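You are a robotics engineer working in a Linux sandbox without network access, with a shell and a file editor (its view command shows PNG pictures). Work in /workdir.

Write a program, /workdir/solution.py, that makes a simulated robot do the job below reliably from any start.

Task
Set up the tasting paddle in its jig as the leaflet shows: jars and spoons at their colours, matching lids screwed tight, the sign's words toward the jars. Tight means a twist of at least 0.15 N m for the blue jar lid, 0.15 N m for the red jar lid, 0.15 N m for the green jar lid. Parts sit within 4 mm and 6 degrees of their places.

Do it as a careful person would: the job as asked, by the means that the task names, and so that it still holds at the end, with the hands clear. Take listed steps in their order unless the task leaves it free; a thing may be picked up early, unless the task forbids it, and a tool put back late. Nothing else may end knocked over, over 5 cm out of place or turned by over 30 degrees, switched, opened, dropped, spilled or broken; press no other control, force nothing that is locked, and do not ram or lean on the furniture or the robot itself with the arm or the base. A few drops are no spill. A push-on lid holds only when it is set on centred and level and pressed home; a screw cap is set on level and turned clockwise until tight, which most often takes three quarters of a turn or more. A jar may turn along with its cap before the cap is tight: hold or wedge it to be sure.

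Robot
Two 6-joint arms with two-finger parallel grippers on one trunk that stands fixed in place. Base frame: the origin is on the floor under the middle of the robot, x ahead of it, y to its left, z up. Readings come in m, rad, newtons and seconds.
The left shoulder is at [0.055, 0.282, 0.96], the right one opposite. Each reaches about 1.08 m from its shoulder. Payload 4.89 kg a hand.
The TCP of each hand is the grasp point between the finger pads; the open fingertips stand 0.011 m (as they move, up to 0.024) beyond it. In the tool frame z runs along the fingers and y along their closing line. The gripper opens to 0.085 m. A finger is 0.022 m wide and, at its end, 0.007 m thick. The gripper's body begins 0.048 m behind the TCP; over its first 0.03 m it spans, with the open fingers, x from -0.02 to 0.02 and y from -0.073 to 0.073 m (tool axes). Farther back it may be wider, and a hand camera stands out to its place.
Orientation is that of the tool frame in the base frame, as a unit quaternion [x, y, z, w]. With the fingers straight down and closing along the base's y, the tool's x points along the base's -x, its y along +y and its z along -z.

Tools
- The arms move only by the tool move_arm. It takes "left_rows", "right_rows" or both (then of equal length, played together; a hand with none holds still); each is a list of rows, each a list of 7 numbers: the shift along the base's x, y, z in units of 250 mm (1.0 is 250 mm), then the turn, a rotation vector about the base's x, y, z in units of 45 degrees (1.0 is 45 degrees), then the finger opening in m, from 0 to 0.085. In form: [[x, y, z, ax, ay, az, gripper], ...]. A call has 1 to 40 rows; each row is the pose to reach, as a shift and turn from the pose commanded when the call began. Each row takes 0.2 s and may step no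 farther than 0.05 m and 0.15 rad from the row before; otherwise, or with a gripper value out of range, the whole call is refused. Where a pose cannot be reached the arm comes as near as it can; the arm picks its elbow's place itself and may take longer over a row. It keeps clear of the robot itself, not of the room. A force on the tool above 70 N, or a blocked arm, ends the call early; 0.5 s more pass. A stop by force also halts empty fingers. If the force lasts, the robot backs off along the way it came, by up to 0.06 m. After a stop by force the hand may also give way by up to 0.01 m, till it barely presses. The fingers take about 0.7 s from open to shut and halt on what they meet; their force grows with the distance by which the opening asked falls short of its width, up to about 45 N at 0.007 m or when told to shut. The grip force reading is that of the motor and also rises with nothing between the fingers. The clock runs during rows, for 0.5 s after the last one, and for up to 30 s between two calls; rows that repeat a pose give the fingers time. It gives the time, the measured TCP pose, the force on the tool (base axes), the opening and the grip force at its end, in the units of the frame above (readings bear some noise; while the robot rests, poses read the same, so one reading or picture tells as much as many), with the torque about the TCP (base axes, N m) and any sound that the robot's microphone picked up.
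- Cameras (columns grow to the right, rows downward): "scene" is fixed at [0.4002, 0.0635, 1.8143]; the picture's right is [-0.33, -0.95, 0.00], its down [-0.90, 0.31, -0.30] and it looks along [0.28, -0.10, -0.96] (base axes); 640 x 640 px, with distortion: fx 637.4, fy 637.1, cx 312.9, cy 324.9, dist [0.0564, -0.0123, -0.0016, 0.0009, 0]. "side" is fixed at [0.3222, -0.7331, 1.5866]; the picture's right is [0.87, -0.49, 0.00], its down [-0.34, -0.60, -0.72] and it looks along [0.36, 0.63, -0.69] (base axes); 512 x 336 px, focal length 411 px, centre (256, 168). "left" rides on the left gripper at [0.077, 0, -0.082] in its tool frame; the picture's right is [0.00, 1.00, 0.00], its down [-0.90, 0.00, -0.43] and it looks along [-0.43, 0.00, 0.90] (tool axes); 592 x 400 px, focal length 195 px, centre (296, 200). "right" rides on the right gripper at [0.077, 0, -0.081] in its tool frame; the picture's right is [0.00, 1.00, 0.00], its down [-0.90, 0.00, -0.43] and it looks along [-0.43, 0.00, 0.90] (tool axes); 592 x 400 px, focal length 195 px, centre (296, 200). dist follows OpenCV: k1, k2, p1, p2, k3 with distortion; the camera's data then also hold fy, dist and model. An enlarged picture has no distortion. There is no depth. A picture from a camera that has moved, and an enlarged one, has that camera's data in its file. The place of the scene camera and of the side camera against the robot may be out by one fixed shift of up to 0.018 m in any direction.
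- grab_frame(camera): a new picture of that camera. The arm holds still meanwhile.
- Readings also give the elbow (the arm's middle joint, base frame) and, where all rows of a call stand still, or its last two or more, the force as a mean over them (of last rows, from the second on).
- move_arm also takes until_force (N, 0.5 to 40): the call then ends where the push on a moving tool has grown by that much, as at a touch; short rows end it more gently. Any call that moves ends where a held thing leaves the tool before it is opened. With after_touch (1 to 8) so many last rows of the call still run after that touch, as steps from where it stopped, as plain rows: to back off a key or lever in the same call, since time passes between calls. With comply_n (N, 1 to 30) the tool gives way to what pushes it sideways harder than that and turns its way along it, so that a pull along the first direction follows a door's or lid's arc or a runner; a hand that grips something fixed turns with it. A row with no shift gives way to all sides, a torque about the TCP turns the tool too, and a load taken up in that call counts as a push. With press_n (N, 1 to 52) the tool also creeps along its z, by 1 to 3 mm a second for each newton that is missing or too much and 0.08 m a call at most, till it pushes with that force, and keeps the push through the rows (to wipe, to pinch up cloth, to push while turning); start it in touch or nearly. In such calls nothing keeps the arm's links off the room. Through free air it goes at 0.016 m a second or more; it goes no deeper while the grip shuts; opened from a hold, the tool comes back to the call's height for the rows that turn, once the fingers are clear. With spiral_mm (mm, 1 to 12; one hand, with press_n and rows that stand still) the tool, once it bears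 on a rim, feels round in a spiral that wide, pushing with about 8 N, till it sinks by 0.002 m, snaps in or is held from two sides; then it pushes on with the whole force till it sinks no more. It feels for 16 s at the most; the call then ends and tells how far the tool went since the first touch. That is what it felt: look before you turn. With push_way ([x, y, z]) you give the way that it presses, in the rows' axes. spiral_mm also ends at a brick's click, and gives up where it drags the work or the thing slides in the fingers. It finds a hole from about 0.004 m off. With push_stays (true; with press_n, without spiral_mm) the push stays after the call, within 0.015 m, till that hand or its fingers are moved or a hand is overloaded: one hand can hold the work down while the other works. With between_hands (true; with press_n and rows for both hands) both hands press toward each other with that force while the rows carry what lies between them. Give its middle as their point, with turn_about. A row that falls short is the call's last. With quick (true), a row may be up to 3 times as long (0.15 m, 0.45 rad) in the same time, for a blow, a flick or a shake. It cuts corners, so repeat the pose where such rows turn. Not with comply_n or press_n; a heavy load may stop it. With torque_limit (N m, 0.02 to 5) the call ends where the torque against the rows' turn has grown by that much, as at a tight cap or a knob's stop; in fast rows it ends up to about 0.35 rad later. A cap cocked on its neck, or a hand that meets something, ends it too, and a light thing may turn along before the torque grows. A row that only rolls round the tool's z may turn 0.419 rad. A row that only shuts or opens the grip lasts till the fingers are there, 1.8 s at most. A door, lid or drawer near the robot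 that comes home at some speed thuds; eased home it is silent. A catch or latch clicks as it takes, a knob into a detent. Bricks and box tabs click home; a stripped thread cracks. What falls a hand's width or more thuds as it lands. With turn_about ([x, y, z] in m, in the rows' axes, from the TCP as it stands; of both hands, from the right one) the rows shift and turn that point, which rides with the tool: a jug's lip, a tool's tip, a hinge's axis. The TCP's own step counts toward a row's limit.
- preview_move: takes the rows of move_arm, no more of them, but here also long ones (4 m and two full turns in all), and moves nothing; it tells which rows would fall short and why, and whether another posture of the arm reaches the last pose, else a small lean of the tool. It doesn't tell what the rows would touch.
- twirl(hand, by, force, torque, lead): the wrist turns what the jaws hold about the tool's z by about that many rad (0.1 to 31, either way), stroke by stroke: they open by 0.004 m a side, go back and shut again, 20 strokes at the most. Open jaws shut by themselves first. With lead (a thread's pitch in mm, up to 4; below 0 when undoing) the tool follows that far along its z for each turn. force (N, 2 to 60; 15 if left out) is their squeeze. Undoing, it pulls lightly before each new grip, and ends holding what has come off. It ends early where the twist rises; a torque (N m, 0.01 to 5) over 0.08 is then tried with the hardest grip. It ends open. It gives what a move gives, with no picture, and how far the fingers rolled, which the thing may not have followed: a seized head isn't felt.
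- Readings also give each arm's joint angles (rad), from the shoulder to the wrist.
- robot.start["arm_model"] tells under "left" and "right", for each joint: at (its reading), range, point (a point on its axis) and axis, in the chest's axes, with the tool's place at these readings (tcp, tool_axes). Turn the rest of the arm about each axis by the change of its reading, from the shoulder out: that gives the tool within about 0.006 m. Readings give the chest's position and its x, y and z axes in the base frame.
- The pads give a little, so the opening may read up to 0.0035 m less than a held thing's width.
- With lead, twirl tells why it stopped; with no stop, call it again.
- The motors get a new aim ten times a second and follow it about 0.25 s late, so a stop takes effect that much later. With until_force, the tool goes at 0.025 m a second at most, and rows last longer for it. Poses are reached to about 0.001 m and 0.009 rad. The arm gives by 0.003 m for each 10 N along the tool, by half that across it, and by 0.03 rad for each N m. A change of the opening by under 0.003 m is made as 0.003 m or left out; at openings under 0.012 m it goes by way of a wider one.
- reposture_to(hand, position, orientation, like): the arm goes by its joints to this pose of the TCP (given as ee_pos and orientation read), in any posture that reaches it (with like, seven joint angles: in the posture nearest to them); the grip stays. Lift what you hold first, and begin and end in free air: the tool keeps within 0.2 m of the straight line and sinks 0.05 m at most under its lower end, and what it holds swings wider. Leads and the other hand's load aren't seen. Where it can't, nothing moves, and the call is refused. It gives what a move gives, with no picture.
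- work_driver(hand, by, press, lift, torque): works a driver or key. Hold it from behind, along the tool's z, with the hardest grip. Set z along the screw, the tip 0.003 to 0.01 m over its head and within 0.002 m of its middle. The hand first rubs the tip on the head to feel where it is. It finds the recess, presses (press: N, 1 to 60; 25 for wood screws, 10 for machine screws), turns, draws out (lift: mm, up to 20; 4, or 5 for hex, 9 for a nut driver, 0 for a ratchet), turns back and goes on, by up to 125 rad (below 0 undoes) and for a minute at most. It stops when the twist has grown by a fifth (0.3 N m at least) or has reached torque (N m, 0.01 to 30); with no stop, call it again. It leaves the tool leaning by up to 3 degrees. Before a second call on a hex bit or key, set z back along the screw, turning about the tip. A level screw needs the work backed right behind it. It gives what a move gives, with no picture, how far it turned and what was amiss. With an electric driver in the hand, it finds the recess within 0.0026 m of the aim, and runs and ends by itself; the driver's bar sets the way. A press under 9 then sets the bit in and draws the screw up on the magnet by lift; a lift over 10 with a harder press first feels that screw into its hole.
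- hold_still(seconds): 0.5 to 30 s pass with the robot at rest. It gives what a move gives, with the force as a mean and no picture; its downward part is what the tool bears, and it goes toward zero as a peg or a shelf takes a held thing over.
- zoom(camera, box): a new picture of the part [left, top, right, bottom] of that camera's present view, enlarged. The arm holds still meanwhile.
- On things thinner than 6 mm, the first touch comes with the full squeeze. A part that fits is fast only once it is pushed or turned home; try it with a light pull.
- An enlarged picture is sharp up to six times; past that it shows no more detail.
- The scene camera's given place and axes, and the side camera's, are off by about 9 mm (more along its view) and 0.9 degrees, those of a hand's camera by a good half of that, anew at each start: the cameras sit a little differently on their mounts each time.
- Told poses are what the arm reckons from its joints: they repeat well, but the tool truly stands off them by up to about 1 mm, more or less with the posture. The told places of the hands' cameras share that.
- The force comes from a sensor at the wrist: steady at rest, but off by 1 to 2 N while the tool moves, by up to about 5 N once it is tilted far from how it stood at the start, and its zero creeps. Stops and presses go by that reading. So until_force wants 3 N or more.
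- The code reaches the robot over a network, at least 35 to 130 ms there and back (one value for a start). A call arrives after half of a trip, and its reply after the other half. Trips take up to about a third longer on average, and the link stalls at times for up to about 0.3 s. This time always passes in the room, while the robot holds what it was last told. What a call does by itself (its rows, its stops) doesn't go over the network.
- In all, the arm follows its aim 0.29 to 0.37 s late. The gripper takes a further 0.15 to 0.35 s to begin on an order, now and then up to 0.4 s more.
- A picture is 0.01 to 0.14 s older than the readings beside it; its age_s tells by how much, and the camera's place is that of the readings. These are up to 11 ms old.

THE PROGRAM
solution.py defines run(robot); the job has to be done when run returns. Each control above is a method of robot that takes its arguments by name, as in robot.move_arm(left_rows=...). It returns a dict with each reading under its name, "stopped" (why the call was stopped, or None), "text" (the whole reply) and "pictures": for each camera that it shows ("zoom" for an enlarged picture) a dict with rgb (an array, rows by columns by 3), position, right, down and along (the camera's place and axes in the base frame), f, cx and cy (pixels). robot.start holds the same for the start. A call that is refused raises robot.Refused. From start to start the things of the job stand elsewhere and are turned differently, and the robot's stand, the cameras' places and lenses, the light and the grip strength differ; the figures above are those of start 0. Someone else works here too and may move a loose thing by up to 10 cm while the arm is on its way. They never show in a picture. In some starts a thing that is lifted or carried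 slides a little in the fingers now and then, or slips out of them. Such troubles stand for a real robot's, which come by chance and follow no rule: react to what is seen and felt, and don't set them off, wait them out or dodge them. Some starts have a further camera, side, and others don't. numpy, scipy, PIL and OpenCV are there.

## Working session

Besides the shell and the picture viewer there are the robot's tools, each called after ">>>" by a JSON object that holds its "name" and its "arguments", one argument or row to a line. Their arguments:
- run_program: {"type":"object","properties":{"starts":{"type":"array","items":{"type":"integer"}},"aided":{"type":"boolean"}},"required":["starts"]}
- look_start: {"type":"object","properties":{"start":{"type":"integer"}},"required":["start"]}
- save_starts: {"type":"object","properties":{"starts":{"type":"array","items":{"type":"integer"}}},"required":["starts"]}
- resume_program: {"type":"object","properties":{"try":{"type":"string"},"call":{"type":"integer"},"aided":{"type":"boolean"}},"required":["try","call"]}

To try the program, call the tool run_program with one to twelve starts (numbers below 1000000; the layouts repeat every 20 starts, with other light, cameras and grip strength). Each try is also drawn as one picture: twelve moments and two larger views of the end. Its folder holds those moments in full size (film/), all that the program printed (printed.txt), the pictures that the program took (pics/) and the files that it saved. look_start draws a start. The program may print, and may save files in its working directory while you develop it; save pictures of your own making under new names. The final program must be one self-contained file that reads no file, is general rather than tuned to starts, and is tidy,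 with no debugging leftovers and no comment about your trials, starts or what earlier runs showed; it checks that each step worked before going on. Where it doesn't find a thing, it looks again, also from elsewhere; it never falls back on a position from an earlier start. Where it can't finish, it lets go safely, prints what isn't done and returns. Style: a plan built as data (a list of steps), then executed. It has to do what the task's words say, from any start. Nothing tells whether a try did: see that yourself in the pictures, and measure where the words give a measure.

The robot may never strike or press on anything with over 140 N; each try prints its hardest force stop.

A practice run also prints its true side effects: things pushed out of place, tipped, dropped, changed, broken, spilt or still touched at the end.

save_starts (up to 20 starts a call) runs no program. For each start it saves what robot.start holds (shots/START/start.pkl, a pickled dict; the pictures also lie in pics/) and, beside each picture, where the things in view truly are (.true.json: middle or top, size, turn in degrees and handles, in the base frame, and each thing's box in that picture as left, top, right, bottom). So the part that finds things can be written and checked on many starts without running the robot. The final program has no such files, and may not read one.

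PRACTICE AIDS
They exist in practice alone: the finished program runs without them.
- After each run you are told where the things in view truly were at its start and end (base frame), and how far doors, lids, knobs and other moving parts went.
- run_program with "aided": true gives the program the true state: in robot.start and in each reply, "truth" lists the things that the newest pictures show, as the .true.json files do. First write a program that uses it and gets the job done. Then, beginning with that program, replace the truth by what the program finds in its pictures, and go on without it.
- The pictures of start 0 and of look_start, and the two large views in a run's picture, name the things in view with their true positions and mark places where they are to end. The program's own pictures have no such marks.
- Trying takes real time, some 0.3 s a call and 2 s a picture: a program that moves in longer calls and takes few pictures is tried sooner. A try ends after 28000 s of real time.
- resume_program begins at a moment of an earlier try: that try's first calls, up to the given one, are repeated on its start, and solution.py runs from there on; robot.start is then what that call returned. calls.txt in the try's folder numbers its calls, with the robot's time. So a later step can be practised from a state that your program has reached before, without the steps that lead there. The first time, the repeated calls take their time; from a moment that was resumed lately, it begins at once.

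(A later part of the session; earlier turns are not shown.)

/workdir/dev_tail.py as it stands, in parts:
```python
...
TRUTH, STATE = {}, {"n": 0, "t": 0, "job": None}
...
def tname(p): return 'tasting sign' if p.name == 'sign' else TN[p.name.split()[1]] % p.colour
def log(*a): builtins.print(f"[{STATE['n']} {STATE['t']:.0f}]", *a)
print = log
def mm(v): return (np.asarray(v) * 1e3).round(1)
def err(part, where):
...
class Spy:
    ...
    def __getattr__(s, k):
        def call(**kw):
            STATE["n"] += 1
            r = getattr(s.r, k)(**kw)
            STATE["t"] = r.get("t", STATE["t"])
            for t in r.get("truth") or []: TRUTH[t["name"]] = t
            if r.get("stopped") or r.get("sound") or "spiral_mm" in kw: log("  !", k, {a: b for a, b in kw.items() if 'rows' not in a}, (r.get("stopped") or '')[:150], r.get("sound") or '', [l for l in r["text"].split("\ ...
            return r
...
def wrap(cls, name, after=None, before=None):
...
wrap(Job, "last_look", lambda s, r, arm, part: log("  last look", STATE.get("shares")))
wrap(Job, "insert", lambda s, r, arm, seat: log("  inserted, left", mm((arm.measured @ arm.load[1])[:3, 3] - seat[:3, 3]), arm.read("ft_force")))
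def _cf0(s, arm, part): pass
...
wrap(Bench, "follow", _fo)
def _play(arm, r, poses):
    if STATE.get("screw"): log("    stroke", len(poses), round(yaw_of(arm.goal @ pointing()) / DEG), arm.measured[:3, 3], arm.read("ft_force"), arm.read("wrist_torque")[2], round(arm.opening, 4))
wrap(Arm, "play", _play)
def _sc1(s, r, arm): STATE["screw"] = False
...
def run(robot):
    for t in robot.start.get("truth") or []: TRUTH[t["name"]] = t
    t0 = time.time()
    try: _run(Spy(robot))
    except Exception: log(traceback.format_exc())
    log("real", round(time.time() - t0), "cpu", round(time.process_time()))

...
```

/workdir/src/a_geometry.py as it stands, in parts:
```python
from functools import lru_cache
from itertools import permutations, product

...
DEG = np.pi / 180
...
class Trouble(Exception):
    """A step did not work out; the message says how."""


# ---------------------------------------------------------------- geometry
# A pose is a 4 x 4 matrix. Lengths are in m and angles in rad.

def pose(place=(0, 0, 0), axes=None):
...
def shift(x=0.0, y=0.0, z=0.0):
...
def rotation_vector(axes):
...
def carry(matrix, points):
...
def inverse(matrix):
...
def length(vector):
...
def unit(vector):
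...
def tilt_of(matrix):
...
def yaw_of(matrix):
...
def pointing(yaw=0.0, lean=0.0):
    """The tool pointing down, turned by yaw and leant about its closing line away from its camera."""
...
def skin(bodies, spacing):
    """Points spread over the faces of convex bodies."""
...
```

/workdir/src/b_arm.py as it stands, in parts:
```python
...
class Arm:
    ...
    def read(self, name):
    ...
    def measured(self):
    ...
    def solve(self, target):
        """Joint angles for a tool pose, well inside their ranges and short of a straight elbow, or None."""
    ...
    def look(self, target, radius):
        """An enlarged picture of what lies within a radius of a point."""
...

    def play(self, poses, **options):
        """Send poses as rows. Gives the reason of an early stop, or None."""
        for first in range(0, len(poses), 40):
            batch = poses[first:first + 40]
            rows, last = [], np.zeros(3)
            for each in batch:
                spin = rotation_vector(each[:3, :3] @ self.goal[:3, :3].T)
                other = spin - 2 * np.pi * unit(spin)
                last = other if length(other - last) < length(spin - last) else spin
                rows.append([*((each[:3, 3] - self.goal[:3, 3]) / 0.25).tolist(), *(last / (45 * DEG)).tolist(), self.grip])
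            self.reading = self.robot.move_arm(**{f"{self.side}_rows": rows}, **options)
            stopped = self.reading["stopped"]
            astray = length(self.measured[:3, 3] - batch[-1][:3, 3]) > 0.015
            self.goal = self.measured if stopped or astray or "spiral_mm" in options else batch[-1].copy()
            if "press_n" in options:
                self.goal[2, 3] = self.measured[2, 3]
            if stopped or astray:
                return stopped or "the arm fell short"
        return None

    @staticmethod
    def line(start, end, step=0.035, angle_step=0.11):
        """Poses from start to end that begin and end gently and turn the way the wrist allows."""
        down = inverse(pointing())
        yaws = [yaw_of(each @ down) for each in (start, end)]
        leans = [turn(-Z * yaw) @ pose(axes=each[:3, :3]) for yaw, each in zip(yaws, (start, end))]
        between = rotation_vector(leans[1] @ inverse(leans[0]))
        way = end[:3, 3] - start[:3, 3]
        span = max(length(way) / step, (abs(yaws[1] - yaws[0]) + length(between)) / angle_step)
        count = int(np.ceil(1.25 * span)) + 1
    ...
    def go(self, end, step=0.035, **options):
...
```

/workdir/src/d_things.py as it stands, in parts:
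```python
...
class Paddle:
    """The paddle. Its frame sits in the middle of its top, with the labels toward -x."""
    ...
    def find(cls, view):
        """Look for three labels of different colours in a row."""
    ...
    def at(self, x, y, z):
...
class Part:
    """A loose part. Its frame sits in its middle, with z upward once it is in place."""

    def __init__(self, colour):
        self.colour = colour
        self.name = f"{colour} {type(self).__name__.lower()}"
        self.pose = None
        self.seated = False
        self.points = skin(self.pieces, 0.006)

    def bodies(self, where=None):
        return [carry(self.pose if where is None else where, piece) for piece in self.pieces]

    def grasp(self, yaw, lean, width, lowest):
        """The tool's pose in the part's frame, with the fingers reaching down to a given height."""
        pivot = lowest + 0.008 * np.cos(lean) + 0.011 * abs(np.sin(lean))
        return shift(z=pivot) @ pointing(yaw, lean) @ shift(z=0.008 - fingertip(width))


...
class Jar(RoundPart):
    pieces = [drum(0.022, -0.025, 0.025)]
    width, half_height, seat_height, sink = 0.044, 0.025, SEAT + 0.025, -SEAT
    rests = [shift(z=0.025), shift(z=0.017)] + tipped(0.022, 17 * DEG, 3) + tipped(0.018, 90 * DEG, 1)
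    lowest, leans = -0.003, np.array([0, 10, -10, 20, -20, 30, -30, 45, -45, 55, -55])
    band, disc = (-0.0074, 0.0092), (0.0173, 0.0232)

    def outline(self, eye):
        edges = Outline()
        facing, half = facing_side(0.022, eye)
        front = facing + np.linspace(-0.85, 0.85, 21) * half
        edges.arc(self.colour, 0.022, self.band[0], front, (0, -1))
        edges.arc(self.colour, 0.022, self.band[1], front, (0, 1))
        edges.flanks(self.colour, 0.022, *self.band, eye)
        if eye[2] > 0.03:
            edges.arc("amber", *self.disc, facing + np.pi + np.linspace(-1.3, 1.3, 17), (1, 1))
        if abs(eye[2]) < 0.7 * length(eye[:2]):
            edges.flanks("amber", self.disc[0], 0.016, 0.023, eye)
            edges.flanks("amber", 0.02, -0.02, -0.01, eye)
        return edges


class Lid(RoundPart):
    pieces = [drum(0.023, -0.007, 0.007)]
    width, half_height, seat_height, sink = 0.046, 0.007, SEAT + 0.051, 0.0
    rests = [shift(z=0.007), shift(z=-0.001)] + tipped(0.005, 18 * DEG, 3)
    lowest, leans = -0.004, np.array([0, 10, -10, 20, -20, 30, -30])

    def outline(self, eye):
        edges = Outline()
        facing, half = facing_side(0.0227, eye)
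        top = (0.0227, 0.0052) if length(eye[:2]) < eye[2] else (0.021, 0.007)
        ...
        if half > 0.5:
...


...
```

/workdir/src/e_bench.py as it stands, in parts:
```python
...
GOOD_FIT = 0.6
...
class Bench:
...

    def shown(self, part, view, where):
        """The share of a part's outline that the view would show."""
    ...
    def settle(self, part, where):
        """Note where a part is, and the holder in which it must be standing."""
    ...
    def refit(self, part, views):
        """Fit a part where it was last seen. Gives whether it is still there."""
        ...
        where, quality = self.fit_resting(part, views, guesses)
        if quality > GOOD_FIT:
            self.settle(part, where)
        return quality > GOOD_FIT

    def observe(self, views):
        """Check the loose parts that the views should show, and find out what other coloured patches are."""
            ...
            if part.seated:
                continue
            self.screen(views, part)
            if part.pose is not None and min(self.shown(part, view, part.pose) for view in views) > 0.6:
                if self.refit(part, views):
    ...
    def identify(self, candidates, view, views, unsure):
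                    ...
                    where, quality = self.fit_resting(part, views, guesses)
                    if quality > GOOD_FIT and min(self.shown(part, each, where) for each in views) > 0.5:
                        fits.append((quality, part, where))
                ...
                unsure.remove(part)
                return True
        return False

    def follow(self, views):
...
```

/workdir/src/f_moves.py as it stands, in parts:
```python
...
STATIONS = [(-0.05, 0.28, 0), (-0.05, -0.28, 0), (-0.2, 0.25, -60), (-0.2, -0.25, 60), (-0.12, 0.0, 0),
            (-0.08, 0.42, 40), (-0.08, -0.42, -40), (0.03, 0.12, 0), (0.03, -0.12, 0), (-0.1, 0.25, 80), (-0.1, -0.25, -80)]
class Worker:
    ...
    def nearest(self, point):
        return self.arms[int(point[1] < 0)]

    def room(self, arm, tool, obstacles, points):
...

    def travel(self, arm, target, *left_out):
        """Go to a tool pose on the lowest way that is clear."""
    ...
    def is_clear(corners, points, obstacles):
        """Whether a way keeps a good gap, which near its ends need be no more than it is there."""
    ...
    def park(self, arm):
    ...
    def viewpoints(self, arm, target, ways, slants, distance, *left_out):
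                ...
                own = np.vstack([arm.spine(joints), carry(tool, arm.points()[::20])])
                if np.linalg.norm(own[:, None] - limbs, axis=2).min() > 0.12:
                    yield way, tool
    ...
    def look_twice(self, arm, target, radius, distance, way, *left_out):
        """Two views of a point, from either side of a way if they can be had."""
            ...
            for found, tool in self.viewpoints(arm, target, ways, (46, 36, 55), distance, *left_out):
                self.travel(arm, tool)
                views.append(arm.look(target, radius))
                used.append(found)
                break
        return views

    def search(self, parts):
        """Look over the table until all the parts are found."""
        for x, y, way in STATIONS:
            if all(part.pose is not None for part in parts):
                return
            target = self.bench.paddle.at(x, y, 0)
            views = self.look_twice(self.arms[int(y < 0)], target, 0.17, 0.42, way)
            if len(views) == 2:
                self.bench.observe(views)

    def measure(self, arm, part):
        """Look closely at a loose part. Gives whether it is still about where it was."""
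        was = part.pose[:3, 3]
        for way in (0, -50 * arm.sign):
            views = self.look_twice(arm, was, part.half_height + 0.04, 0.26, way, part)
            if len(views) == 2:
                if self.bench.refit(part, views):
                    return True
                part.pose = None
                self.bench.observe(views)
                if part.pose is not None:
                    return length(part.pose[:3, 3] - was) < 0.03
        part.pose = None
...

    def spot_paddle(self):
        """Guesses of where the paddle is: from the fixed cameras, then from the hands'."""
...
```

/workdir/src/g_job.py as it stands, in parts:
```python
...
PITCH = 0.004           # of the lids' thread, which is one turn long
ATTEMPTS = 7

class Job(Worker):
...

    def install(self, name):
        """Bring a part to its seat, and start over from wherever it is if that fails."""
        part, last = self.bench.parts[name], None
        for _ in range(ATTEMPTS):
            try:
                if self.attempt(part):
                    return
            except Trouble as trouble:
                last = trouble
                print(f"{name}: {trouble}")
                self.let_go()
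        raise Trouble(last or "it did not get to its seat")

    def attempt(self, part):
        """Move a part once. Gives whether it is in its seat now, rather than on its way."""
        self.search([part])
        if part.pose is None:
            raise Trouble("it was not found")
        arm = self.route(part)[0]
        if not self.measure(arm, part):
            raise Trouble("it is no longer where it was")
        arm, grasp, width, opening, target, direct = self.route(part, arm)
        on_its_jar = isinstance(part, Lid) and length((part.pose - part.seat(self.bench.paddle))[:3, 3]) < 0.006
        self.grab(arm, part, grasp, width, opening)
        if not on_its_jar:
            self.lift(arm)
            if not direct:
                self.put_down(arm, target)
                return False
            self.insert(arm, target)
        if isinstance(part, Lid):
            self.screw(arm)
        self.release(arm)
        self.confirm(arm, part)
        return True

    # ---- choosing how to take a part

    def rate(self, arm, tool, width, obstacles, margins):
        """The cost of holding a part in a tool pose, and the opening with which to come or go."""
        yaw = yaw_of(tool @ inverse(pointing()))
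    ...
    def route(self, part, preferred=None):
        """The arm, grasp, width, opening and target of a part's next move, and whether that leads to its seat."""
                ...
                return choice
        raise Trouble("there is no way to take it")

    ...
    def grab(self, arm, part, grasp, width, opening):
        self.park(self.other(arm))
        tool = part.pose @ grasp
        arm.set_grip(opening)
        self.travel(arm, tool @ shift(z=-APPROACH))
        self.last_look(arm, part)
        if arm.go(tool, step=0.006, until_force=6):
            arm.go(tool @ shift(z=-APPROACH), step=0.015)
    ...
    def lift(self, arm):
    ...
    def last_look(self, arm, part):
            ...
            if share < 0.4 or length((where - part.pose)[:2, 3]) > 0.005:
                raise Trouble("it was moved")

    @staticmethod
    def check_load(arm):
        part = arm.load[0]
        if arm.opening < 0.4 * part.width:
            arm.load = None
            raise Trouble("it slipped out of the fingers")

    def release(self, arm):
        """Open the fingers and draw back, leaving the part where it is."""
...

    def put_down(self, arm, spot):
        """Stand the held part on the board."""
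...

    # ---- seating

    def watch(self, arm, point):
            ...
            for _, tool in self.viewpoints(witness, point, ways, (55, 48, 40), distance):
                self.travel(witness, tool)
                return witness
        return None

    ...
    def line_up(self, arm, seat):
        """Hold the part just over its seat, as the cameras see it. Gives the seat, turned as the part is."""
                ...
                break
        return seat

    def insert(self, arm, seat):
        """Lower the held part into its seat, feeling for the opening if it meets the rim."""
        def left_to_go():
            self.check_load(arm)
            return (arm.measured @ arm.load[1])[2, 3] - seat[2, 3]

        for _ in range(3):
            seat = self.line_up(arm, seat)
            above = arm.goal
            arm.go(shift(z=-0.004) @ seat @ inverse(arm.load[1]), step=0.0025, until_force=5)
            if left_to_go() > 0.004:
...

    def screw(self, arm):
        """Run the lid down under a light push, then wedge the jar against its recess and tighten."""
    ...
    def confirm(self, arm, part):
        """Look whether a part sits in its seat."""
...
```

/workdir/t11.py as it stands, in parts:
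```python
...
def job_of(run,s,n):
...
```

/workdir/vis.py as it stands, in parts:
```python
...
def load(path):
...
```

```bash
cd /workdir && python - <<'EOF'
p='/workdir/src/b_arm.py'; s=open(p).read()
a=s.index("    def play(self, poses, **options):"); b=s.index("    @staticmethod\n    def line(")
s=s[:a]+'''    def rows(self, poses):
        """Poses as the rows of a call."""
        rows, last = [], np.zeros(3)
        for each in poses:
            spin = rotation_vector(each[:3, :3] @ self.goal[:3, :3].T)
            other = spin - 2 * np.pi * unit(spin)
            last = other if length(other - last) < length(spin - last) else spin
            rows.append([*((each[:3, 3] - self.goal[:3, 3]) / 0.25).tolist(), *(last / (45 * DEG)).tolist(), self.grip])
        return {f"{self.side}_rows": rows}

    def can_play(self, poses):
        """Whether the robot can follow the poses without falling short or meeting itself."""
        some = [poses[k] for k in np.linspace(0, len(poses) - 1, min(len(poses), 40)).round().astype(int)]
        return "every row is in reach" in self.robot.preview_move(**self.rows(some))["text"]

    def play(self, poses, **options):
        """Follow the poses. Gives the reason of an early stop, or None."""
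        for first in range(0, len(poses), 40):
            batch = poses[first:first + 40]
            self.reading = self.robot.move_arm(**self.rows(batch), **options)
            stopped, self.goal = self.reading["stopped"], batch[-1].copy()
            if "press_n" in options:
                self.goal[2, 3] = self.measured[2, 3]
            miss = inverse(self.goal) @ self.measured
            astray = length(miss[:3, 3]) > 0.015
            off = length(miss[:3, 3]) > 0.0015 or length(rotation_vector(miss)) > 0.8 * DEG
            if stopped or astray or off and "press_n" not in options:
                self.goal = self.measured
            if stopped or astray:
                return stopped or "the arm fell short"
        return None

'''+s[b:]
open(p,'w').write(s)

p='/workdir/src/f_moves.py'; s=open(p).read()
a=s.index("    def travel(self, arm, target, *left_out):"); b=s.index("    @staticmethod\n    def is_clear(")
s=s[:a]+'''    def clear_ways(self, arm, target):
        """The corners of clear ways to a tool pose, the lowest first; the last one passes high over everything."""
        ends, points = (arm.goal, target), arm.points()
        shoulder = carry(arm.chest, arm.model["point"][0])

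        def over(rise, pull):
            level = max(end[2, 3] for end in ends) + rise
            return [ends[0], *(shift(*(pull * unit((shoulder - end[:3, 3])[:2])), level - end[2, 3]) @ end for end in ends), ends[1]]

        if self.bench is not None:
            obstacles = self.bench.obstacles()
            if self.is_clear(ends, points, obstacles):
                yield ends
            for pull, rise in product((0.0, 0.06), (0.0, 0.02, 0.04, 0.07, 0.1, 0.14)):
                corners = over(rise, pull)
                if all(arm.solve(each) is not None for each in corners[1:3]) and self.is_clear(corners, points, obstacles):
                    yield corners
        yield over(max(0.0, 1.02 - max(end[2, 3] for end in ends)), 0.0)

    def try_travel(self, arm, target):
        """Go to a tool pose, if there is a way. Gives whether there was."""
        if np.allclose(arm.goal, target, atol=1e-3):
            return True
        for corners in self.clear_ways(arm, target):
            poses = [each for a, b in zip(corners, corners[1:]) if not np.allclose(a, b, atol=1e-4)
                     for each in arm.line(a, b, 0.035 if arm.load is None else 0.025)]
            if arm.can_play(poses):
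                stopped = arm.play(poses + [target])
                if stopped:
                    raise Trouble(f"the {arm.side} arm was stopped on its way: {stopped}")
                return True
            if not arm.can_reach(target):
                break
        return False

    def travel(self, arm, target):
        if not self.try_travel(arm, target):
            raise Trouble(f"the {arm.side} arm found no way")

'''+s[b:]
s=s.replace("if np.linalg.norm(own[:, None] - limbs, axis=2).min() > 0.12:","if np.linalg.norm(own[:, None] - limbs, axis=2).min() > 0.15:")
s=s.replace('''                self.travel(arm, tool)
                views.append(arm.look(target, radius))
                used.append(found)
                break
''','''                if self.try_travel(arm, tool):
                    views.append(arm.look(target, radius))
                    used.append(found)
                    break
''')
a=s.index("    def search(self, parts):"); b=s.index("    def spot_paddle(self):")
s=s[:a]+'''    def search(self, parts):
        """Look where the parts were last seen, then all over the table, until they are found."""
        paddle = self.bench.paddle
        places = [(np.r_[part.last_seen[:2], paddle.pose[2, 3]], way)
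                  for part in parts if part.last_seen is not None for way in (0, 50 * np.sign(part.last_seen[1]))]
        for target, way in places + [(paddle.at(x, y, 0), way) for x, y, way in STATIONS]:
            if all(part.pose is not None for part in parts):
                return
            views = self.look_twice(self.nearest(target), target, 0.17, 0.42, way)
            if len(views) == 2:
                self.bench.observe(views)

    def measure(self, arm, part):
        """Look closely at a loose part. Gives whether it is still about where it was."""
        for way in (0, -50 * arm.sign):
            views = self.look_twice(arm, part.pose[:3, 3], part.half_height + 0.04, 0.26, way, part)
            if len(views) == 2 and self.bench.refit(part, views):
                return True
        part.lose()
        return False

'''+s[b:]
s=s.replace('''        return self.arms[int(point[1] < 0)]
''','''        """The arm on a point's side of the paddle."""
        return self.arms[int(point[1] < self.bench.paddle.pose[1, 3] / 2)]
''')
s=s.replace('''                self.travel(arm, tool)
                views.append(arm.look(target, 0.105 if abs(way) < 45 else 0.13))
                if len(views) == 1:
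                    paddle = Paddle.find(views[0]) or paddle
''','''                if self.try_travel(arm, tool):
                    views.append(arm.look(target, 0.105 if abs(way) < 45 else 0.13))
                    if len(views) == 1:
                        paddle = Paddle.find(views[0]) or paddle
''')
s=s.replace('''            if not arm.can_reach(target):
                break
        return False
''','''            refusals += 1
            if refusals == 5:
                break
        return False
''').replace('''            return True
        for corners in self.clear_ways(arm, target):''','''            return True
        refusals = 0
        for corners in self.clear_ways(arm, target):''')
s=s.replace('''        refusals = 0
        for corners in self.clear_ways(arm, target):''','''        for corners in islice(self.clear_ways(arm, target), 8):''').replace('''            refusals += 1
            if refusals == 5:
                break
''','')
open(p,'w').write(s)
p='/workdir/src/a_geometry.py'; s=open(p).read()
s=s.replace("from itertools import permutations, product","from itertools import islice, permutations, product")
s=s.replace('''    """A step did not work out; the message says how."""
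''','''    """A step did not work out; the message says how."""


class DeadEnd(Trouble):
    """A trouble that trying again is unlikely to mend."""
''')
open(p,'w').write(s)

p='/workdir/src/d_things.py'; s=open(p).read()
s=s.replace('''        self.pose = None
        self.seated = False
        self.points = skin(self.pieces, 0.006)
''','''        self.pose = self.last_seen = None
        self.seated = False
        self.points = skin(self.pieces, 0.006)

    def lose(self, where=None):
        """Note that the part is no longer where it was last seen."""
        self.last_seen, self.pose = (self.pose if where is None else where)[:3, 3], None
''')
s=s.replace('''    """A loose part. Its frame sits in its middle, with z upward once it is in place."""
''','''    """A loose part. Its frame sits in its middle, with z upward once it is in place."""

    good_fit = 0.58     # the share of its outline that must show
''')
s=s.replace('''    band, disc = (-0.0074, 0.0092), (0.0173, 0.0232)
''','''    band, disc, good_fit = (-0.0074, 0.0092), (0.0173, 0.0232), 0.5
''')
s=s.replace('''    lowest, leans = -0.004, np.array([0, 10, -10, 20, -20, 30, -30])
''','''    lowest, leans = -0.004, np.array([0, 10, -10, 20, -20, 30, -30])
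    tight = False
''')
open(p,'w').write(s)
p='/workdir/src/e_bench.py'; s=open(p).read()
s=s.replace('''        if quality > GOOD_FIT:
            self.settle(part, where)
        return quality > GOOD_FIT
''','''        if quality > part.good_fit:
            self.settle(part, where)
        return quality > part.good_fit
''').replace("if quality > GOOD_FIT and min(","if quality > part.good_fit and min(")
s=s.replace('''                    continue
                part.pose = None
''','''                    continue
                part.lose()
''')
s=s.replace('''    def shown(self, part''','''    def in_seat(self, part):
        """Whether a part stands where only its seat can be holding it."""
        off = (part.pose - part.seat(self.paddle))[:3, 3]
        return length(off[:2]) < 0.006 and abs(off[2]) < 0.008 and tilt_of(part.pose) < 10 * DEG

    def shown(self, part''')
open(p,'w').write(s)

p='/workdir/src/g_job.py'; s=open(p).read()
a=s.index("    def install(self, name):"); b=s.index("    # ---- choosing how to take a part")
s=s[:a]+'''    def install(self, name):
        """Bring a part to its seat, and start over from wherever it is if that fails."""
        part, troubles = self.bench.parts[name], []
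        for _ in range(ATTEMPTS):
            try:
                self.attempt(part)
            except Trouble as trouble:
                print(f"{name}: {trouble}")
                troubles.append(trouble)
                self.let_go()
            if part.seated:
                return
            if sum(isinstance(trouble, DeadEnd) for trouble in troubles) == 2:
                break
        raise Trouble(troubles[-1] if troubles else "it did not get to its seat")

    def attempt(self, part):
        """Move a part once: to its seat, or to a place from which it can be taken there."""
        self.search([part])
        if part.pose is None:
            raise DeadEnd("it was not found")
        arm = self.nearest(part.pose[:3, 3])
        if not self.measure(arm, part):
            raise Trouble("it is no longer where it was")
        in_seat = self.bench.in_seat(part)
        if in_seat and not isinstance(part, Lid):
            return self.confirm(arm, part)
        arm, grasp, width, opening, target, direct = self.route(part, arm)
        self.grab(arm, part, grasp, width, opening)
        if not in_seat:
            self.lift(arm)
            if not direct:
                return self.put_down(arm, target)
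            self.insert(arm, target)
        if isinstance(part, Lid):
            self.screw(arm)
        self.release(arm)
        return self.confirm(arm, part)

'''+s[b:]
s=s.replace('raise Trouble("there is no way to take it")','raise DeadEnd("there is no way to take it")')
s=s.replace('''                raise Trouble("it was moved")
''','''                part.lose()
                raise Trouble("it was moved")
''')
s=s.replace('''        if arm.opening < 0.4 * part.width:
            arm.load = None
            raise Trouble("it slipped out of the fingers")
''','''        if arm.opening < 0.4 * part.width:
            raise Trouble("it slipped out of the fingers")
''')
a=s.index("    def put_down(self, arm, spot):"); b=s.index("    # ---- seating")
s=s[:a]+'''    def lower(self, arm, where):
        """Lower the held part to a pose, feeling for the opening if it meets a rim. Gives whether it got there."""
        def is_down():
            self.check_load(arm)
            return (arm.measured @ arm.load[1])[2, 3] - where[2, 3] < 0.0045

        arm.go(shift(z=-0.006) @ where @ inverse(arm.load[1]), step=0.0025, until_force=5)
        for options in ({}, {"spiral_mm": 3}):
            if not is_down():
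                arm.play([arm.goal] * 8, press_n=7, push_way=[0, 0, -1], **options)
        return is_down()

    def put_down(self, arm, spot):
        part, held = arm.load
        self.travel(arm, shift(z=0.012 + part.sink) @ spot @ inverse(held))
        self.lower(arm, spot)
        self.release(arm)

    def let_go(self):
        """After a trouble: put back what a hand still holds, and note where a dropped part must be."""
        for arm in self.arms:
            if arm.load is None:
                continue
            part, held = arm.load
            arm.play([arm.goal] * 3)
            try:
                self.check_load(arm)
                if arm.origin is None:
                    self.release(arm)
                else:
                    self.park(self.other(arm))
                    self.put_down(arm, arm.origin)
            except Trouble:
                if arm.opening >= 0.4 * part.width:
                    arm.go(shift(z=-0.15) @ arm.goal, step=0.004, until_force=4)
                self.release(arm)
                part.lose()

'''+s[b:]
s=s.replace('''                self.travel(witness, tool)
                return witness
''','''                if self.try_travel(witness, tool):
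                    return witness
''')
s=s.replace('''                break
        return seat
''','''                break
        self.park(self.other(arm))
        if not np.allclose(arm.goal, tool, atol=1e-3):
            arm.go(tool, step=0.004)
        return seat
''')
a=s.index("    def insert(self, arm, seat):"); b=s.index("    def screw(self, arm):")
s=s[:a]+'''    def insert(self, arm, seat):
        for _ in range(3):
            seat = self.line_up(arm, seat)
            above = arm.goal[2, 3]
            if self.lower(arm, seat):
                return
            arm.go(shift(z=above - arm.goal[2, 3]) @ arm.goal, step=0.006)
        raise Trouble("it did not go into its seat")

'''+s[b:]
s=s.replace("ATTEMPTS = 7","ATTEMPTS = 9")
open(p,'w').write(s)

p='/workdir/dev_tail.py'; s=open(p).read()
s=s.replace('''def log(*a): builtins.print(f"[{STATE['n']} {STATE['t']:.0f}]", *a)
print = log
''','''LOG = open("log.txt", "w")
def log(*a): builtins.print(f"[{STATE['n']} {STATE['t']:.0f}]", *a, file=LOG, flush=True)
def print(*a): log("##", *a); builtins.print(f"[{STATE['n']}]", str(a[0])[:110])
''')
s=s.replace('''    except Exception: log(traceback.format_exc())
    log("real"''','''    except Exception: log(traceback.format_exc()); builtins.print(traceback.format_exc()[-500:])
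    log("real"''')
s=s.replace('''            if r.get("stopped") or r.get("sound")''','''            if k == "preview_move":
                if "every row" not in r["text"]: log("  preview", r["text"][:170])
                return r
            if r.get("stopped") or r.get("sound") or "push_way" in kw''').replace('''(r.get("stopped") or '')[:150]''','''(r.get("stopped") or '')[:75]''')
s=s.replace('''def _play(arm, r, poses):
''','''def _play(arm, r, poses):
    if r == "the arm fell short": log("  SHORT", arm.side, poses[-1][:3, 3], arm.measured[:3, 3])
''')
s=s.replace('''wrap(Job, "insert", lambda s, r, arm, seat: log("  inserted, left", mm((arm.measured @ arm.load[1])[:3, 3] - seat[:3, 3]), arm.read("ft_force")))''','''wrap(Job, "lower", lambda s, r, arm, seat: log("  lowered", r, mm((arm.measured @ arm.load[1])[:3, 3] - seat[:3, 3]), arm.read("ft_force")))''')
open(p,'w').write(s)
EOF
grep -n "spiral" dev_tail.py | cut -c1-150; ./build.sh; python - <<'EOF'
import os; os.chdir('/workdir')
from t11 import *
import time
j,v=job_of('014_start7',7,242); B=j.bench
for n in ('blue spoon','green spoon','sign'):
    t=time.time(); r=j.route(B.parts[n]); print(n,r[0].side,tilt_of(r[1]@pointing())/DEG,r[5],time.time()-t)
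j,v=job_of('014_start2',2,70); B=j.bench
for n in ('green jar','red jar'):
    t=time.time(); r=j.route(B.parts[n]); p=B.parts[n].pose; print(n,r[0].side,tilt_of(p@r[1]@pointing())/DEG,yaw_of(p@r[1]@pointing())/DEG,tilt_of(r[4]@r[1]@pointing())/DEG,yaw_of(r[4]@r[1]@pointing())/DEG,r[4][:3,3],r[5],time.time()-t)
EOF
```

```text
28:            if r.get("stopped") or r.get("sound") or "push_way" in kw or "spiral_mm" in kw: log("  !", k, {a: b for a, b in kw.items() if 'rows' no
1575 solution.py
blue spoon right 29.999999999999964 True 0.7940044403076172
green spoon right 0.0 True 0.57257080078125
sign left 29.999999999999964 True 0.7678749561309814
green jar left 59.418087701619065 -2.6104059064963847 30.000000000000004 0.09363683118774839 [0.7935 0.0469 0.7835] True 0.4221067428588867
red jar left 8.547441043923222 0.17184972074275018 0.0 0.09363683118774917 [0.7933 0.1249 0.7835] True 0.447066068649292
```

```bash
cd /workdir
cat > lg.sh <<'EOF'
#!/bin/bash
# lg.sh run : short log
grep -v -E "anchor|stroke|follow|witness|until_force|  at |last look|calib" /workdir/runs/$1/log.txt | cut -c1-${2:-150}
EOF
chmod +x lg.sh
```

```text
(no output)
```

>>> {"name": "run_program", "arguments": {
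  "starts": [2,4,7,0,9,13,5,8],
  "aided": true
}}

```text
start 2: the program ran to its end; ended at 1271 s after 626 calls; force stops 0; side effects: none; picture: runs/016_start2/film.png
truly, at the start (base frame, m): blue sample jar middle [0.723, 0.343, 0.773], turned -42.0 degrees; blue tasting spoon middle [0.863, -0.195, 0.798], turned -90.0 degrees; red sample jar middle [0.847, 0.407, 0.773], turned -178.0 degrees; red tasting spoon middle [0.863, -0.075, 0.798], turned -90.0 degrees; green sample jar middle [0.586, 0.368, 0.762], turned 88.0 degrees; green tasting spoon middle [0.863, -0.135, 0.798], turned -90.0 degrees; tasting sign middle [0.883, 0.385, 0.8], turned -90.0 degrees; blue jar lid middle [0.685, 0.002, 0.755], turned 178.0 degrees; red jar lid middle [0.791, -0.192, 0.755], turned -43.0 degrees; green jar lid middle [0.703, -0.079, 0.755], turned -2.0 degrees
truly, at the end (base frame, m): blue sample jar middle [0.794, 0.205, 0.783], turned -111.0 degrees; blue tasting spoon middle [0.861, -0.194, 0.797], turned -90.0 degrees; red sample jar middle [0.794, 0.127, 0.783], turned 115.0 degrees; red tasting spoon middle [0.83, 0.092, 0.807], turned -90.0 degrees; green sample jar middle [0.793, 0.049, 0.783], turned 75.0 degrees; green tasting spoon middle [0.828, 0.014, 0.807], turned -90.0 degrees; tasting sign middle [0.858, 0.126, 0.81], turned -90.0 degrees; blue jar lid middle [0.794, 0.205, 0.805], turned 109.0 degrees; red jar lid middle [0.794, 0.127, 0.805], turned -113.0 degrees; green jar lid middle [0.793, 0.049, 0.805], turned -59.0 degrees; orange t-shirt middle [0.765, -0.578, 0.768], its own corners (two of the hem, then the upper outer ends) [[0.767, -0.534, 0.742], [0.755, -0.604, 0.741], [0.831, -0.555, 0.751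], [0.795, -0.504, 0.741]], the middle of its top edge [0.799, -0.522, 0.754], 19% lying open
[361] blue spoon: the right arm found no way
[381] blue spoon: the right arm found no way
[401] blue spoon: the right arm found no way
[421] blue spoon: the right arm found no way
[443] blue spoon: the right arm found no way
[463] blue spoon: the right arm found no way
[483] blue spoon: the right arm found no way
[503] blue spoon: the right arm found no way
[523] blue spoon: the right arm found no way
[626] Not done: blue spoon (the right arm found no way).

start 4: the program ran to its end; ended at 911 s after 443 calls; force stops 0; side effects: none; picture: runs/016_start4/film.png
truly, at the start (base frame, m): blue sample jar middle [0.61, 0.3, 0.773], turned 129.0 degrees; blue tasting spoon middle [0.763, -0.245, 0.798], turned -90.0 degrees; red sample jar middle [0.693, 0.404, 0.773], turned -122.0 degrees; red tasting spoon middle [0.763, -0.125, 0.798], turned -90.0 degrees; green sample jar middle [0.513, 0.258, 0.77], turned 34.0 degrees; green tasting spoon middle [0.763, -0.185, 0.798], turned -90.0 degrees; tasting sign middle [0.783, 0.335, 0.8], turned -90.0 degrees; blue jar lid middle [0.563, -0.094, 0.755], turned -180.0 degrees; red jar lid middle [0.624, -0.281, 0.755], turned -16.0 degrees; green jar lid middle [0.629, -0.155, 0.755], turned 10.0 degrees; walnut paddle middle [0.71, 0.075, 0.761], turned -90.0 degrees; tasting board middle [0.675, 0.075, 0.752], turned -90.0 degrees
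truly, at the end (base frame, m): blue sample jar middle [0.693, 0.155, 0.783], turned 75.0 degrees; blue tasting spoon middle [0.728, 0.12, 0.807], turned -90.0 degrees; red sample jar middle [0.694, 0.076, 0.783], turned 175.0 degrees; red tasting spoon middle [0.726, 0.043, 0.807], turned -90.0 degrees; green sample jar middle [0.694, -0.002, 0.783], turned -1.0 degrees; green tasting spoon middle [0.728, -0.035, 0.807], turned -90.0 degrees; tasting sign middle [0.758, 0.076, 0.81], turned -90.0 degrees; blue jar lid middle [0.693, 0.155, 0.805], turned 125.0 degrees; red jar lid middle [0.694, 0.076, 0.805], turned -79.0 degrees; green jar lid middle [0.694, -0.002, 0.805], turned -67.0 degrees; orange t-shirt middle [0.665, -0.628, 0.768], its own corners (two of the hem, then the upper outer ends) [[0.667, -0.584, 0.742], [0.655, -0.654, 0.741], [0.731, -0.605, 0.751], [0.695, -0.554, 0.741]], the middle of its top edge [0.699, -0.572, 0.754], 19% lying open
[443] The paddle is set up.

start 7: the program ran to its end; ended at 1821 s after 887 calls; force stops 0; side effects: none; picture: runs/016_start7/film.png
truly, at the start (base frame, m): blue sample jar middle [0.792, 0.261, 0.773], turned -174.0 degrees; blue tasting spoon middle [0.913, -0.295, 0.798], turned -90.0 degrees; red sample jar middle [0.79, 0.406, 0.769], turned 4.0 degrees; red tasting spoon middle [0.913, -0.175, 0.798], turned -90.0 degrees; green sample jar middle [0.7, 0.249, 0.773], turned 0.0 degrees; green tasting spoon middle [0.913, -0.235, 0.798], turned -90.0 degrees; tasting sign middle [0.933, 0.285, 0.8], turned -90.0 degrees; blue jar lid middle [0.673, -0.194, 0.755], turned 0.0 degrees; red jar lid middle [0.837, -0.318, 0.755], turned -155.0 degrees; green jar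 lid middle [0.835, -0.201, 0.755], turned -143.0 degrees; tasting board middle [0.825, 0.025, 0.752], turned -90.0 degrees; walnut paddle middle [0.86, 0.025, 0.761], turned -90.0 degrees
truly, at the end (base frame, m): blue sample jar middle [0.844, 0.105, 0.783], turned 129.0 degrees; blue tasting spoon middle [0.911, -0.295, 0.797], turned -90.0 degrees; red sample jar middle [0.844, 0.027, 0.783], turned -63.0 degrees; red tasting spoon middle [0.911, -0.174, 0.797], turned -90.0 degrees; green sample jar middle [0.844, -0.051, 0.783], turned -61.0 degrees; green tasting spoon middle [0.911, -0.234, 0.797], turned -90.0 degrees; tasting sign middle [0.932, 0.286, 0.8], turned -90.0 degrees; blue jar lid middle [0.844, 0.105, 0.805], turned -57.0 degrees; red jar lid middle [0.844, 0.027, 0.805], turned 137.0 degrees; green jar lid middle [0.844, -0.051, 0.805], turned 159.0 degrees
[342] blue spoon: the right arm found no way
[362] blue spoon: the right arm found no way
[382] blue spoon: the right arm found no way
[402] blue spoon: the right arm found no way
[422] blue spoon: the right arm found no way
[442] blue spoon: the right arm found no way
[462] blue spoon: the right arm found no way
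[482] blue spoon: the right arm found no way
[502] blue spoon: the right arm found no way
[524] red spoon: the right arm found no way
[544] red spoon: the right arm found no way
[564] red spoon: the right arm found no way
[584] red spoon: the right arm found no way
[604] red spoon: the right arm found no way
[624] red spoon: the right arm found no way
[644] red spoon: the right arm found no way
[665] red spoon: the right arm found no way
[685] red spoon: the right arm found no way
[705] green spoon: the right arm found no way
[725] green spoon: the right arm found no way
[745] green spoon: the right arm found no way
[765] green spoon: the right arm found no way
[785] green spoon: the right arm found no way
[805] green spoon: the right arm found no way
[825] green spoon: the right arm found no way
[845] green spoon: the right arm found no way
[865] green spoon: the right arm found no way
[879] sign: there is no way to take it
[885] sign: there is no way to take it
[887] Not done: blue spoon (the right arm found no way).
[887] Not done: red spoon (the right arm found no way).
[887] Not done: green spoon (the right arm found no way).
[887] Not done: sign (there is no way to take it).

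start 0: the program ran to its end; ended at 961 s after 467 calls; force stops 0; side effects: none; picture: runs/016_start0/film.png
truly, at the start (base frame, m): blue sample jar middle [0.776, 0.119, 0.773], turned -9.0 degrees; blue tasting spoon middle [0.863, -0.395, 0.798], turned -90.0 degrees; red sample jar middle [0.698, 0.276, 0.773], turned 3.0 degrees; red tasting spoon middle [0.863, -0.275, 0.798], turned -90.0 degrees; green sample jar middle [0.605, 0.158, 0.769], turned 115.0 degrees; green tasting spoon middle [0.863, -0.335, 0.798], turned -90.0 degrees; tasting sign middle [0.883, 0.185, 0.8], turned -90.0 degrees; blue jar lid middle [0.626, -0.222, 0.755], turned -86.0 degrees; red jar lid middle [0.667, -0.386, 0.755], turned 18.0 degrees; green jar lid middle [0.745, -0.268, 0.755], turned -4.0 degrees; walnut paddle middle [0.81, -0.075, 0.761], turned -90.0 degrees; tasting board middle [0.775, -0.075, 0.752], turned -90.0 degrees
truly, at the end (base frame, m): blue sample jar middle [0.794, 0.005, 0.783], turned -74.0 degrees; blue tasting spoon middle [0.828, -0.03, 0.807], turned -90.0 degrees; red sample jar middle [0.795, -0.073, 0.783], turned -81.0 degrees; red tasting spoon middle [0.828, -0.108, 0.807], turned -90.0 degrees; green sample jar middle [0.794, -0.151, 0.783], turned 51.0 degrees; green tasting spoon middle [0.826, -0.186, 0.807], turned -90.0 degrees; tasting sign middle [0.86, -0.074, 0.81], turned -90.0 degrees; blue jar lid middle [0.794, 0.005, 0.805], turned -146.0 degrees; red jar lid middle [0.795, -0.073, 0.805], turned -60.0 degrees; green jar lid middle [0.794, -0.151, 0.805], turned -26.0 degrees
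[233] red lid: it was moved
[467] The paddle is set up.

start 9: the program ran to its end; ended at 901 s after 442 calls; force stops 0; side effects: none; picture: runs/016_start9/film.png
truly, at the start (base frame, m): blue sample jar middle [0.619, 0.197, 0.773], turned 1.0 degrees; blue tasting spoon middle [0.763, -0.345, 0.798], turned -90.0 degrees; red sample jar middle [0.64, 0.321, 0.773], turned 66.0 degrees; red tasting spoon middle [0.763, -0.225, 0.798], turned -90.0 degrees; green sample jar middle [0.535, 0.185, 0.773], turned -23.0 degrees; green tasting spoon middle [0.763, -0.285, 0.798], turned -90.0 degrees; tasting sign middle [0.783, 0.235, 0.8], turned -90.0 degrees; blue jar lid middle [0.53, -0.254, 0.755], turned -113.0 degrees; red jar lid middle [0.595, -0.413, 0.747], turned 127.0 degrees; green jar lid middle [0.677, -0.209, 0.755], turned 97.0 degrees; tasting board middle [0.675, -0.025, 0.752], turned -90.0 degrees; walnut paddle middle [0.71, -0.025, 0.761], turned -90.0 degrees
truly, at the end (base frame, m): blue sample jar middle [0.693, 0.054, 0.783], turned -62.0 degrees; blue tasting spoon middle [0.727, 0.02, 0.807], turned -90.0 degrees; red sample jar middle [0.693, -0.024, 0.783], turned 6.0 degrees; red tasting spoon middle [0.727, -0.058, 0.807], turned -90.0 degrees; green sample jar middle [0.694, -0.102, 0.783], turned -86.0 degrees; green tasting spoon middle [0.728, -0.136, 0.807], turned -90.0 degrees; tasting sign middle [0.756, -0.024, 0.81], turned -90.0 degrees; blue jar lid middle [0.693, 0.054, 0.805], turned -176.0 degrees; red jar lid middle [0.693, -0.024, 0.805], turned 142.0 degrees; green jar lid middle [0.694, -0.102, 0.805], turned 95.0 degrees; orange t-shirt middle [0.665, -0.728, 0.768],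 its own corners (two of the hem, then the upper outer ends) [[0.667, -0.684, 0.742], [0.655, -0.754, 0.741], [0.731, -0.705, 0.751], [0.695, -0.654, 0.741]], the middle of its top edge [0.699, -0.672, 0.754], 19% lying open
[442] The paddle is set up.

start 13: the program ran to its end; ended at 948 s after 455 calls; force stops 0; side effects: none; picture: runs/016_start13/film.png
truly, at the start (base frame, m): blue sample jar middle [0.645, 0.366, 0.773], turned 22.0 degrees; blue tasting spoon middle [0.763, -0.195, 0.798], turned -90.0 degrees; red sample jar middle [0.631, 0.438, 0.773], turned -107.0 degrees; red tasting spoon middle [0.763, -0.075, 0.798], turned -90.0 degrees; green sample jar middle [0.564, 0.29, 0.773], turned 178.0 degrees; green tasting spoon middle [0.763, -0.135, 0.798], turned -90.0 degrees; tasting sign middle [0.783, 0.385, 0.8], turned -90.0 degrees; blue jar lid middle [0.528, -0.114, 0.755], turned 31.0 degrees; red jar lid middle [0.671, -0.25, 0.752], turned 76.0 degrees; green jar lid middle [0.655, -0.049, 0.755], turned -170.0 degrees; orange t-shirt middle [0.665, -0.578, 0.768], its own corners (two of the hem, then the upper outer ends) [[0.667, -0.534, 0.742], [0.655, -0.604, 0.741], [0.731, -0.555, 0.751], [0.695, -0.504, 0.741]], the middle of its top edge [0.699, -0.522, 0.754], 19% lying open
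truly, at the end (base frame, m): blue sample jar middle [0.694, 0.205, 0.783], turned -19.0 degrees; blue tasting spoon middle [0.73, 0.17, 0.807], turned -90.0 degrees; red sample jar middle [0.694, 0.127, 0.783], turned -172.0 degrees; red tasting spoon middle [0.728, 0.093, 0.807], turned -90.0 degrees; green sample jar middle [0.694, 0.049, 0.783], turned 109.0 degrees; green tasting spoon middle [0.73, 0.015, 0.807], turned -90.0 degrees; tasting sign middle [0.758, 0.127, 0.81], turned -90.0 degrees; blue jar lid middle [0.694, 0.205, 0.805], turned -25.0 degrees; red jar lid middle [0.694, 0.127, 0.805], turned 98.0 degrees; green jar lid middle [0.694, 0.049, 0.805], turned 125.0 degrees; orange t-shirt middle [0.665, -0.578, 0.768], its own corners (two of the hem, then the upper outer ends) [[0.667, -0.534, 0.742], [0.655, -0.604, 0.741], [0.731, -0.555, 0.751], [0.695, -0.504, 0.741]], the middle of its top edge [0.699, -0.522, 0.754], 19% lying open
[267] green lid: it was moved
[455] The paddle is set up.

start 5: the program ran to its end; ended at 849 s after 433 calls; force stops 0; side effects: none; picture: runs/016_start5/film.png
truly, at the start (base frame, m): blue sample jar middle [0.653, 0.257, 0.773], turned -56.0 degrees; blue tasting spoon middle [0.763, -0.245, 0.798], turned -90.0 degrees; red sample jar middle [0.741, 0.456, 0.769], turned 13.0 degrees; red tasting spoon middle [0.763, -0.125, 0.798], turned -90.0 degrees; green sample jar middle [0.559, 0.307, 0.773], turned 138.0 degrees; green tasting spoon middle [0.763, -0.185, 0.798], turned -90.0 degrees; tasting sign middle [0.783, 0.335, 0.8], turned -90.0 degrees; blue jar lid middle [0.578, -0.107, 0.755], turned 29.0 degrees; red jar lid middle [0.598, -0.322, 0.747],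 turned -176.0 degrees; green jar lid middle [0.67, -0.135, 0.755], turned -90.0 degrees; tasting board middle [0.675, 0.075, 0.752], turned -90.0 degrees; walnut paddle middle [0.71, 0.075, 0.761], turned -90.0 degrees
truly, at the end (base frame, m): blue sample jar middle [0.693, 0.155, 0.783], turned -110.0 degrees; blue tasting spoon middle [0.727, 0.12, 0.807], turned -89.0 degrees; red sample jar middle [0.693, 0.077, 0.783], turned -50.0 degrees; red tasting spoon middle [0.729, 0.042, 0.807], turned -90.0 degrees; green sample jar middle [0.693, -0.001, 0.783], turned 82.0 degrees; green tasting spoon middle [0.727, -0.036, 0.807], turned -90.0 degrees; tasting sign middle [0.758, 0.076, 0.81], turned -90.0 degrees; blue jar lid middle [0.693, 0.155, 0.805], turned -25.0 degrees; red jar lid middle [0.693, 0.077, 0.805], turned -176.0 degrees; green jar lid middle [0.693, -0.001, 0.805], turned -146.0 degrees; orange t-shirt middle [0.665, -0.628, 0.768], its own corners (two of the hem, then the upper outer ends) [[0.667, -0.584, 0.742], [0.655, -0.654, 0.741], [0.731, -0.605, 0.751], [0.695, -0.554, 0.741]], the middle of its top edge [0.699, -0.572, 0.754], 19% lying open
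[433] The paddle is set up.

start 8: the program ran to its end; ended at 888 s after 451 calls; force stops 0; side effects: none; picture: runs/016_start8/film.png
truly, at the start (base frame, m): blue sample jar middle [0.556, 0.286, 0.773], turned 179.0 degrees; blue tasting spoon middle [0.713, -0.245, 0.798], turned -90.0 degrees; red sample jar middle [0.569, 0.403, 0.773], turned 32.0 degrees; red tasting spoon middle [0.713, -0.125, 0.798], turned -90.0 degrees; green sample jar middle [0.464, 0.267, 0.77], turned 177.0 degrees; green tasting spoon middle [0.713, -0.185, 0.798], turned -90.0 degrees; tasting sign middle [0.733, 0.335, 0.8], turned -90.0 degrees; blue jar lid middle [0.504, -0.126, 0.755], turned -85.0 degrees; red jar lid middle [0.636, -0.316, 0.747], turned -65.0 degrees; green jar lid middle [0.62, -0.135, 0.755], turned -90.0 degrees; walnut paddle middle [0.66, 0.075, 0.761], turned -90.0 degrees; tasting board middle [0.625, 0.075, 0.752], turned -90.0 degrees
truly, at the end (base frame, m): blue sample jar middle [0.644, 0.155, 0.783], turned 118.0 degrees; blue tasting spoon middle [0.68, 0.12, 0.807], turned -90.0 degrees; red sample jar middle [0.644, 0.077, 0.783], turned -33.0 degrees; red tasting spoon middle [0.678, 0.043, 0.807], turned -90.0 degrees; green sample jar middle [0.644, -0.002, 0.783], turned 112.0 degrees; green tasting spoon middle [0.678, -0.036, 0.807], turned -90.0 degrees; tasting sign middle [0.708, 0.076, 0.81], turned -90.0 degrees; blue jar lid middle [0.644, 0.155, 0.805], turned -146.0 degrees; red jar lid middle [0.644, 0.077, 0.805], turned -56.0 degrees; green jar lid middle [0.644, -0.002, 0.805], turned -154.0 degrees; orange t-shirt middle [0.615, -0.628, 0.768], its own corners (two of the hem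, then the upper outer ends) [[0.617, -0.584, 0.742], [0.605, -0.654, 0.741], [0.681, -0.605, 0.751], [0.645, -0.554, 0.741]], the middle of its top edge [0.649, -0.572, 0.754], 19% lying open
[451] The paddle is set up.
```

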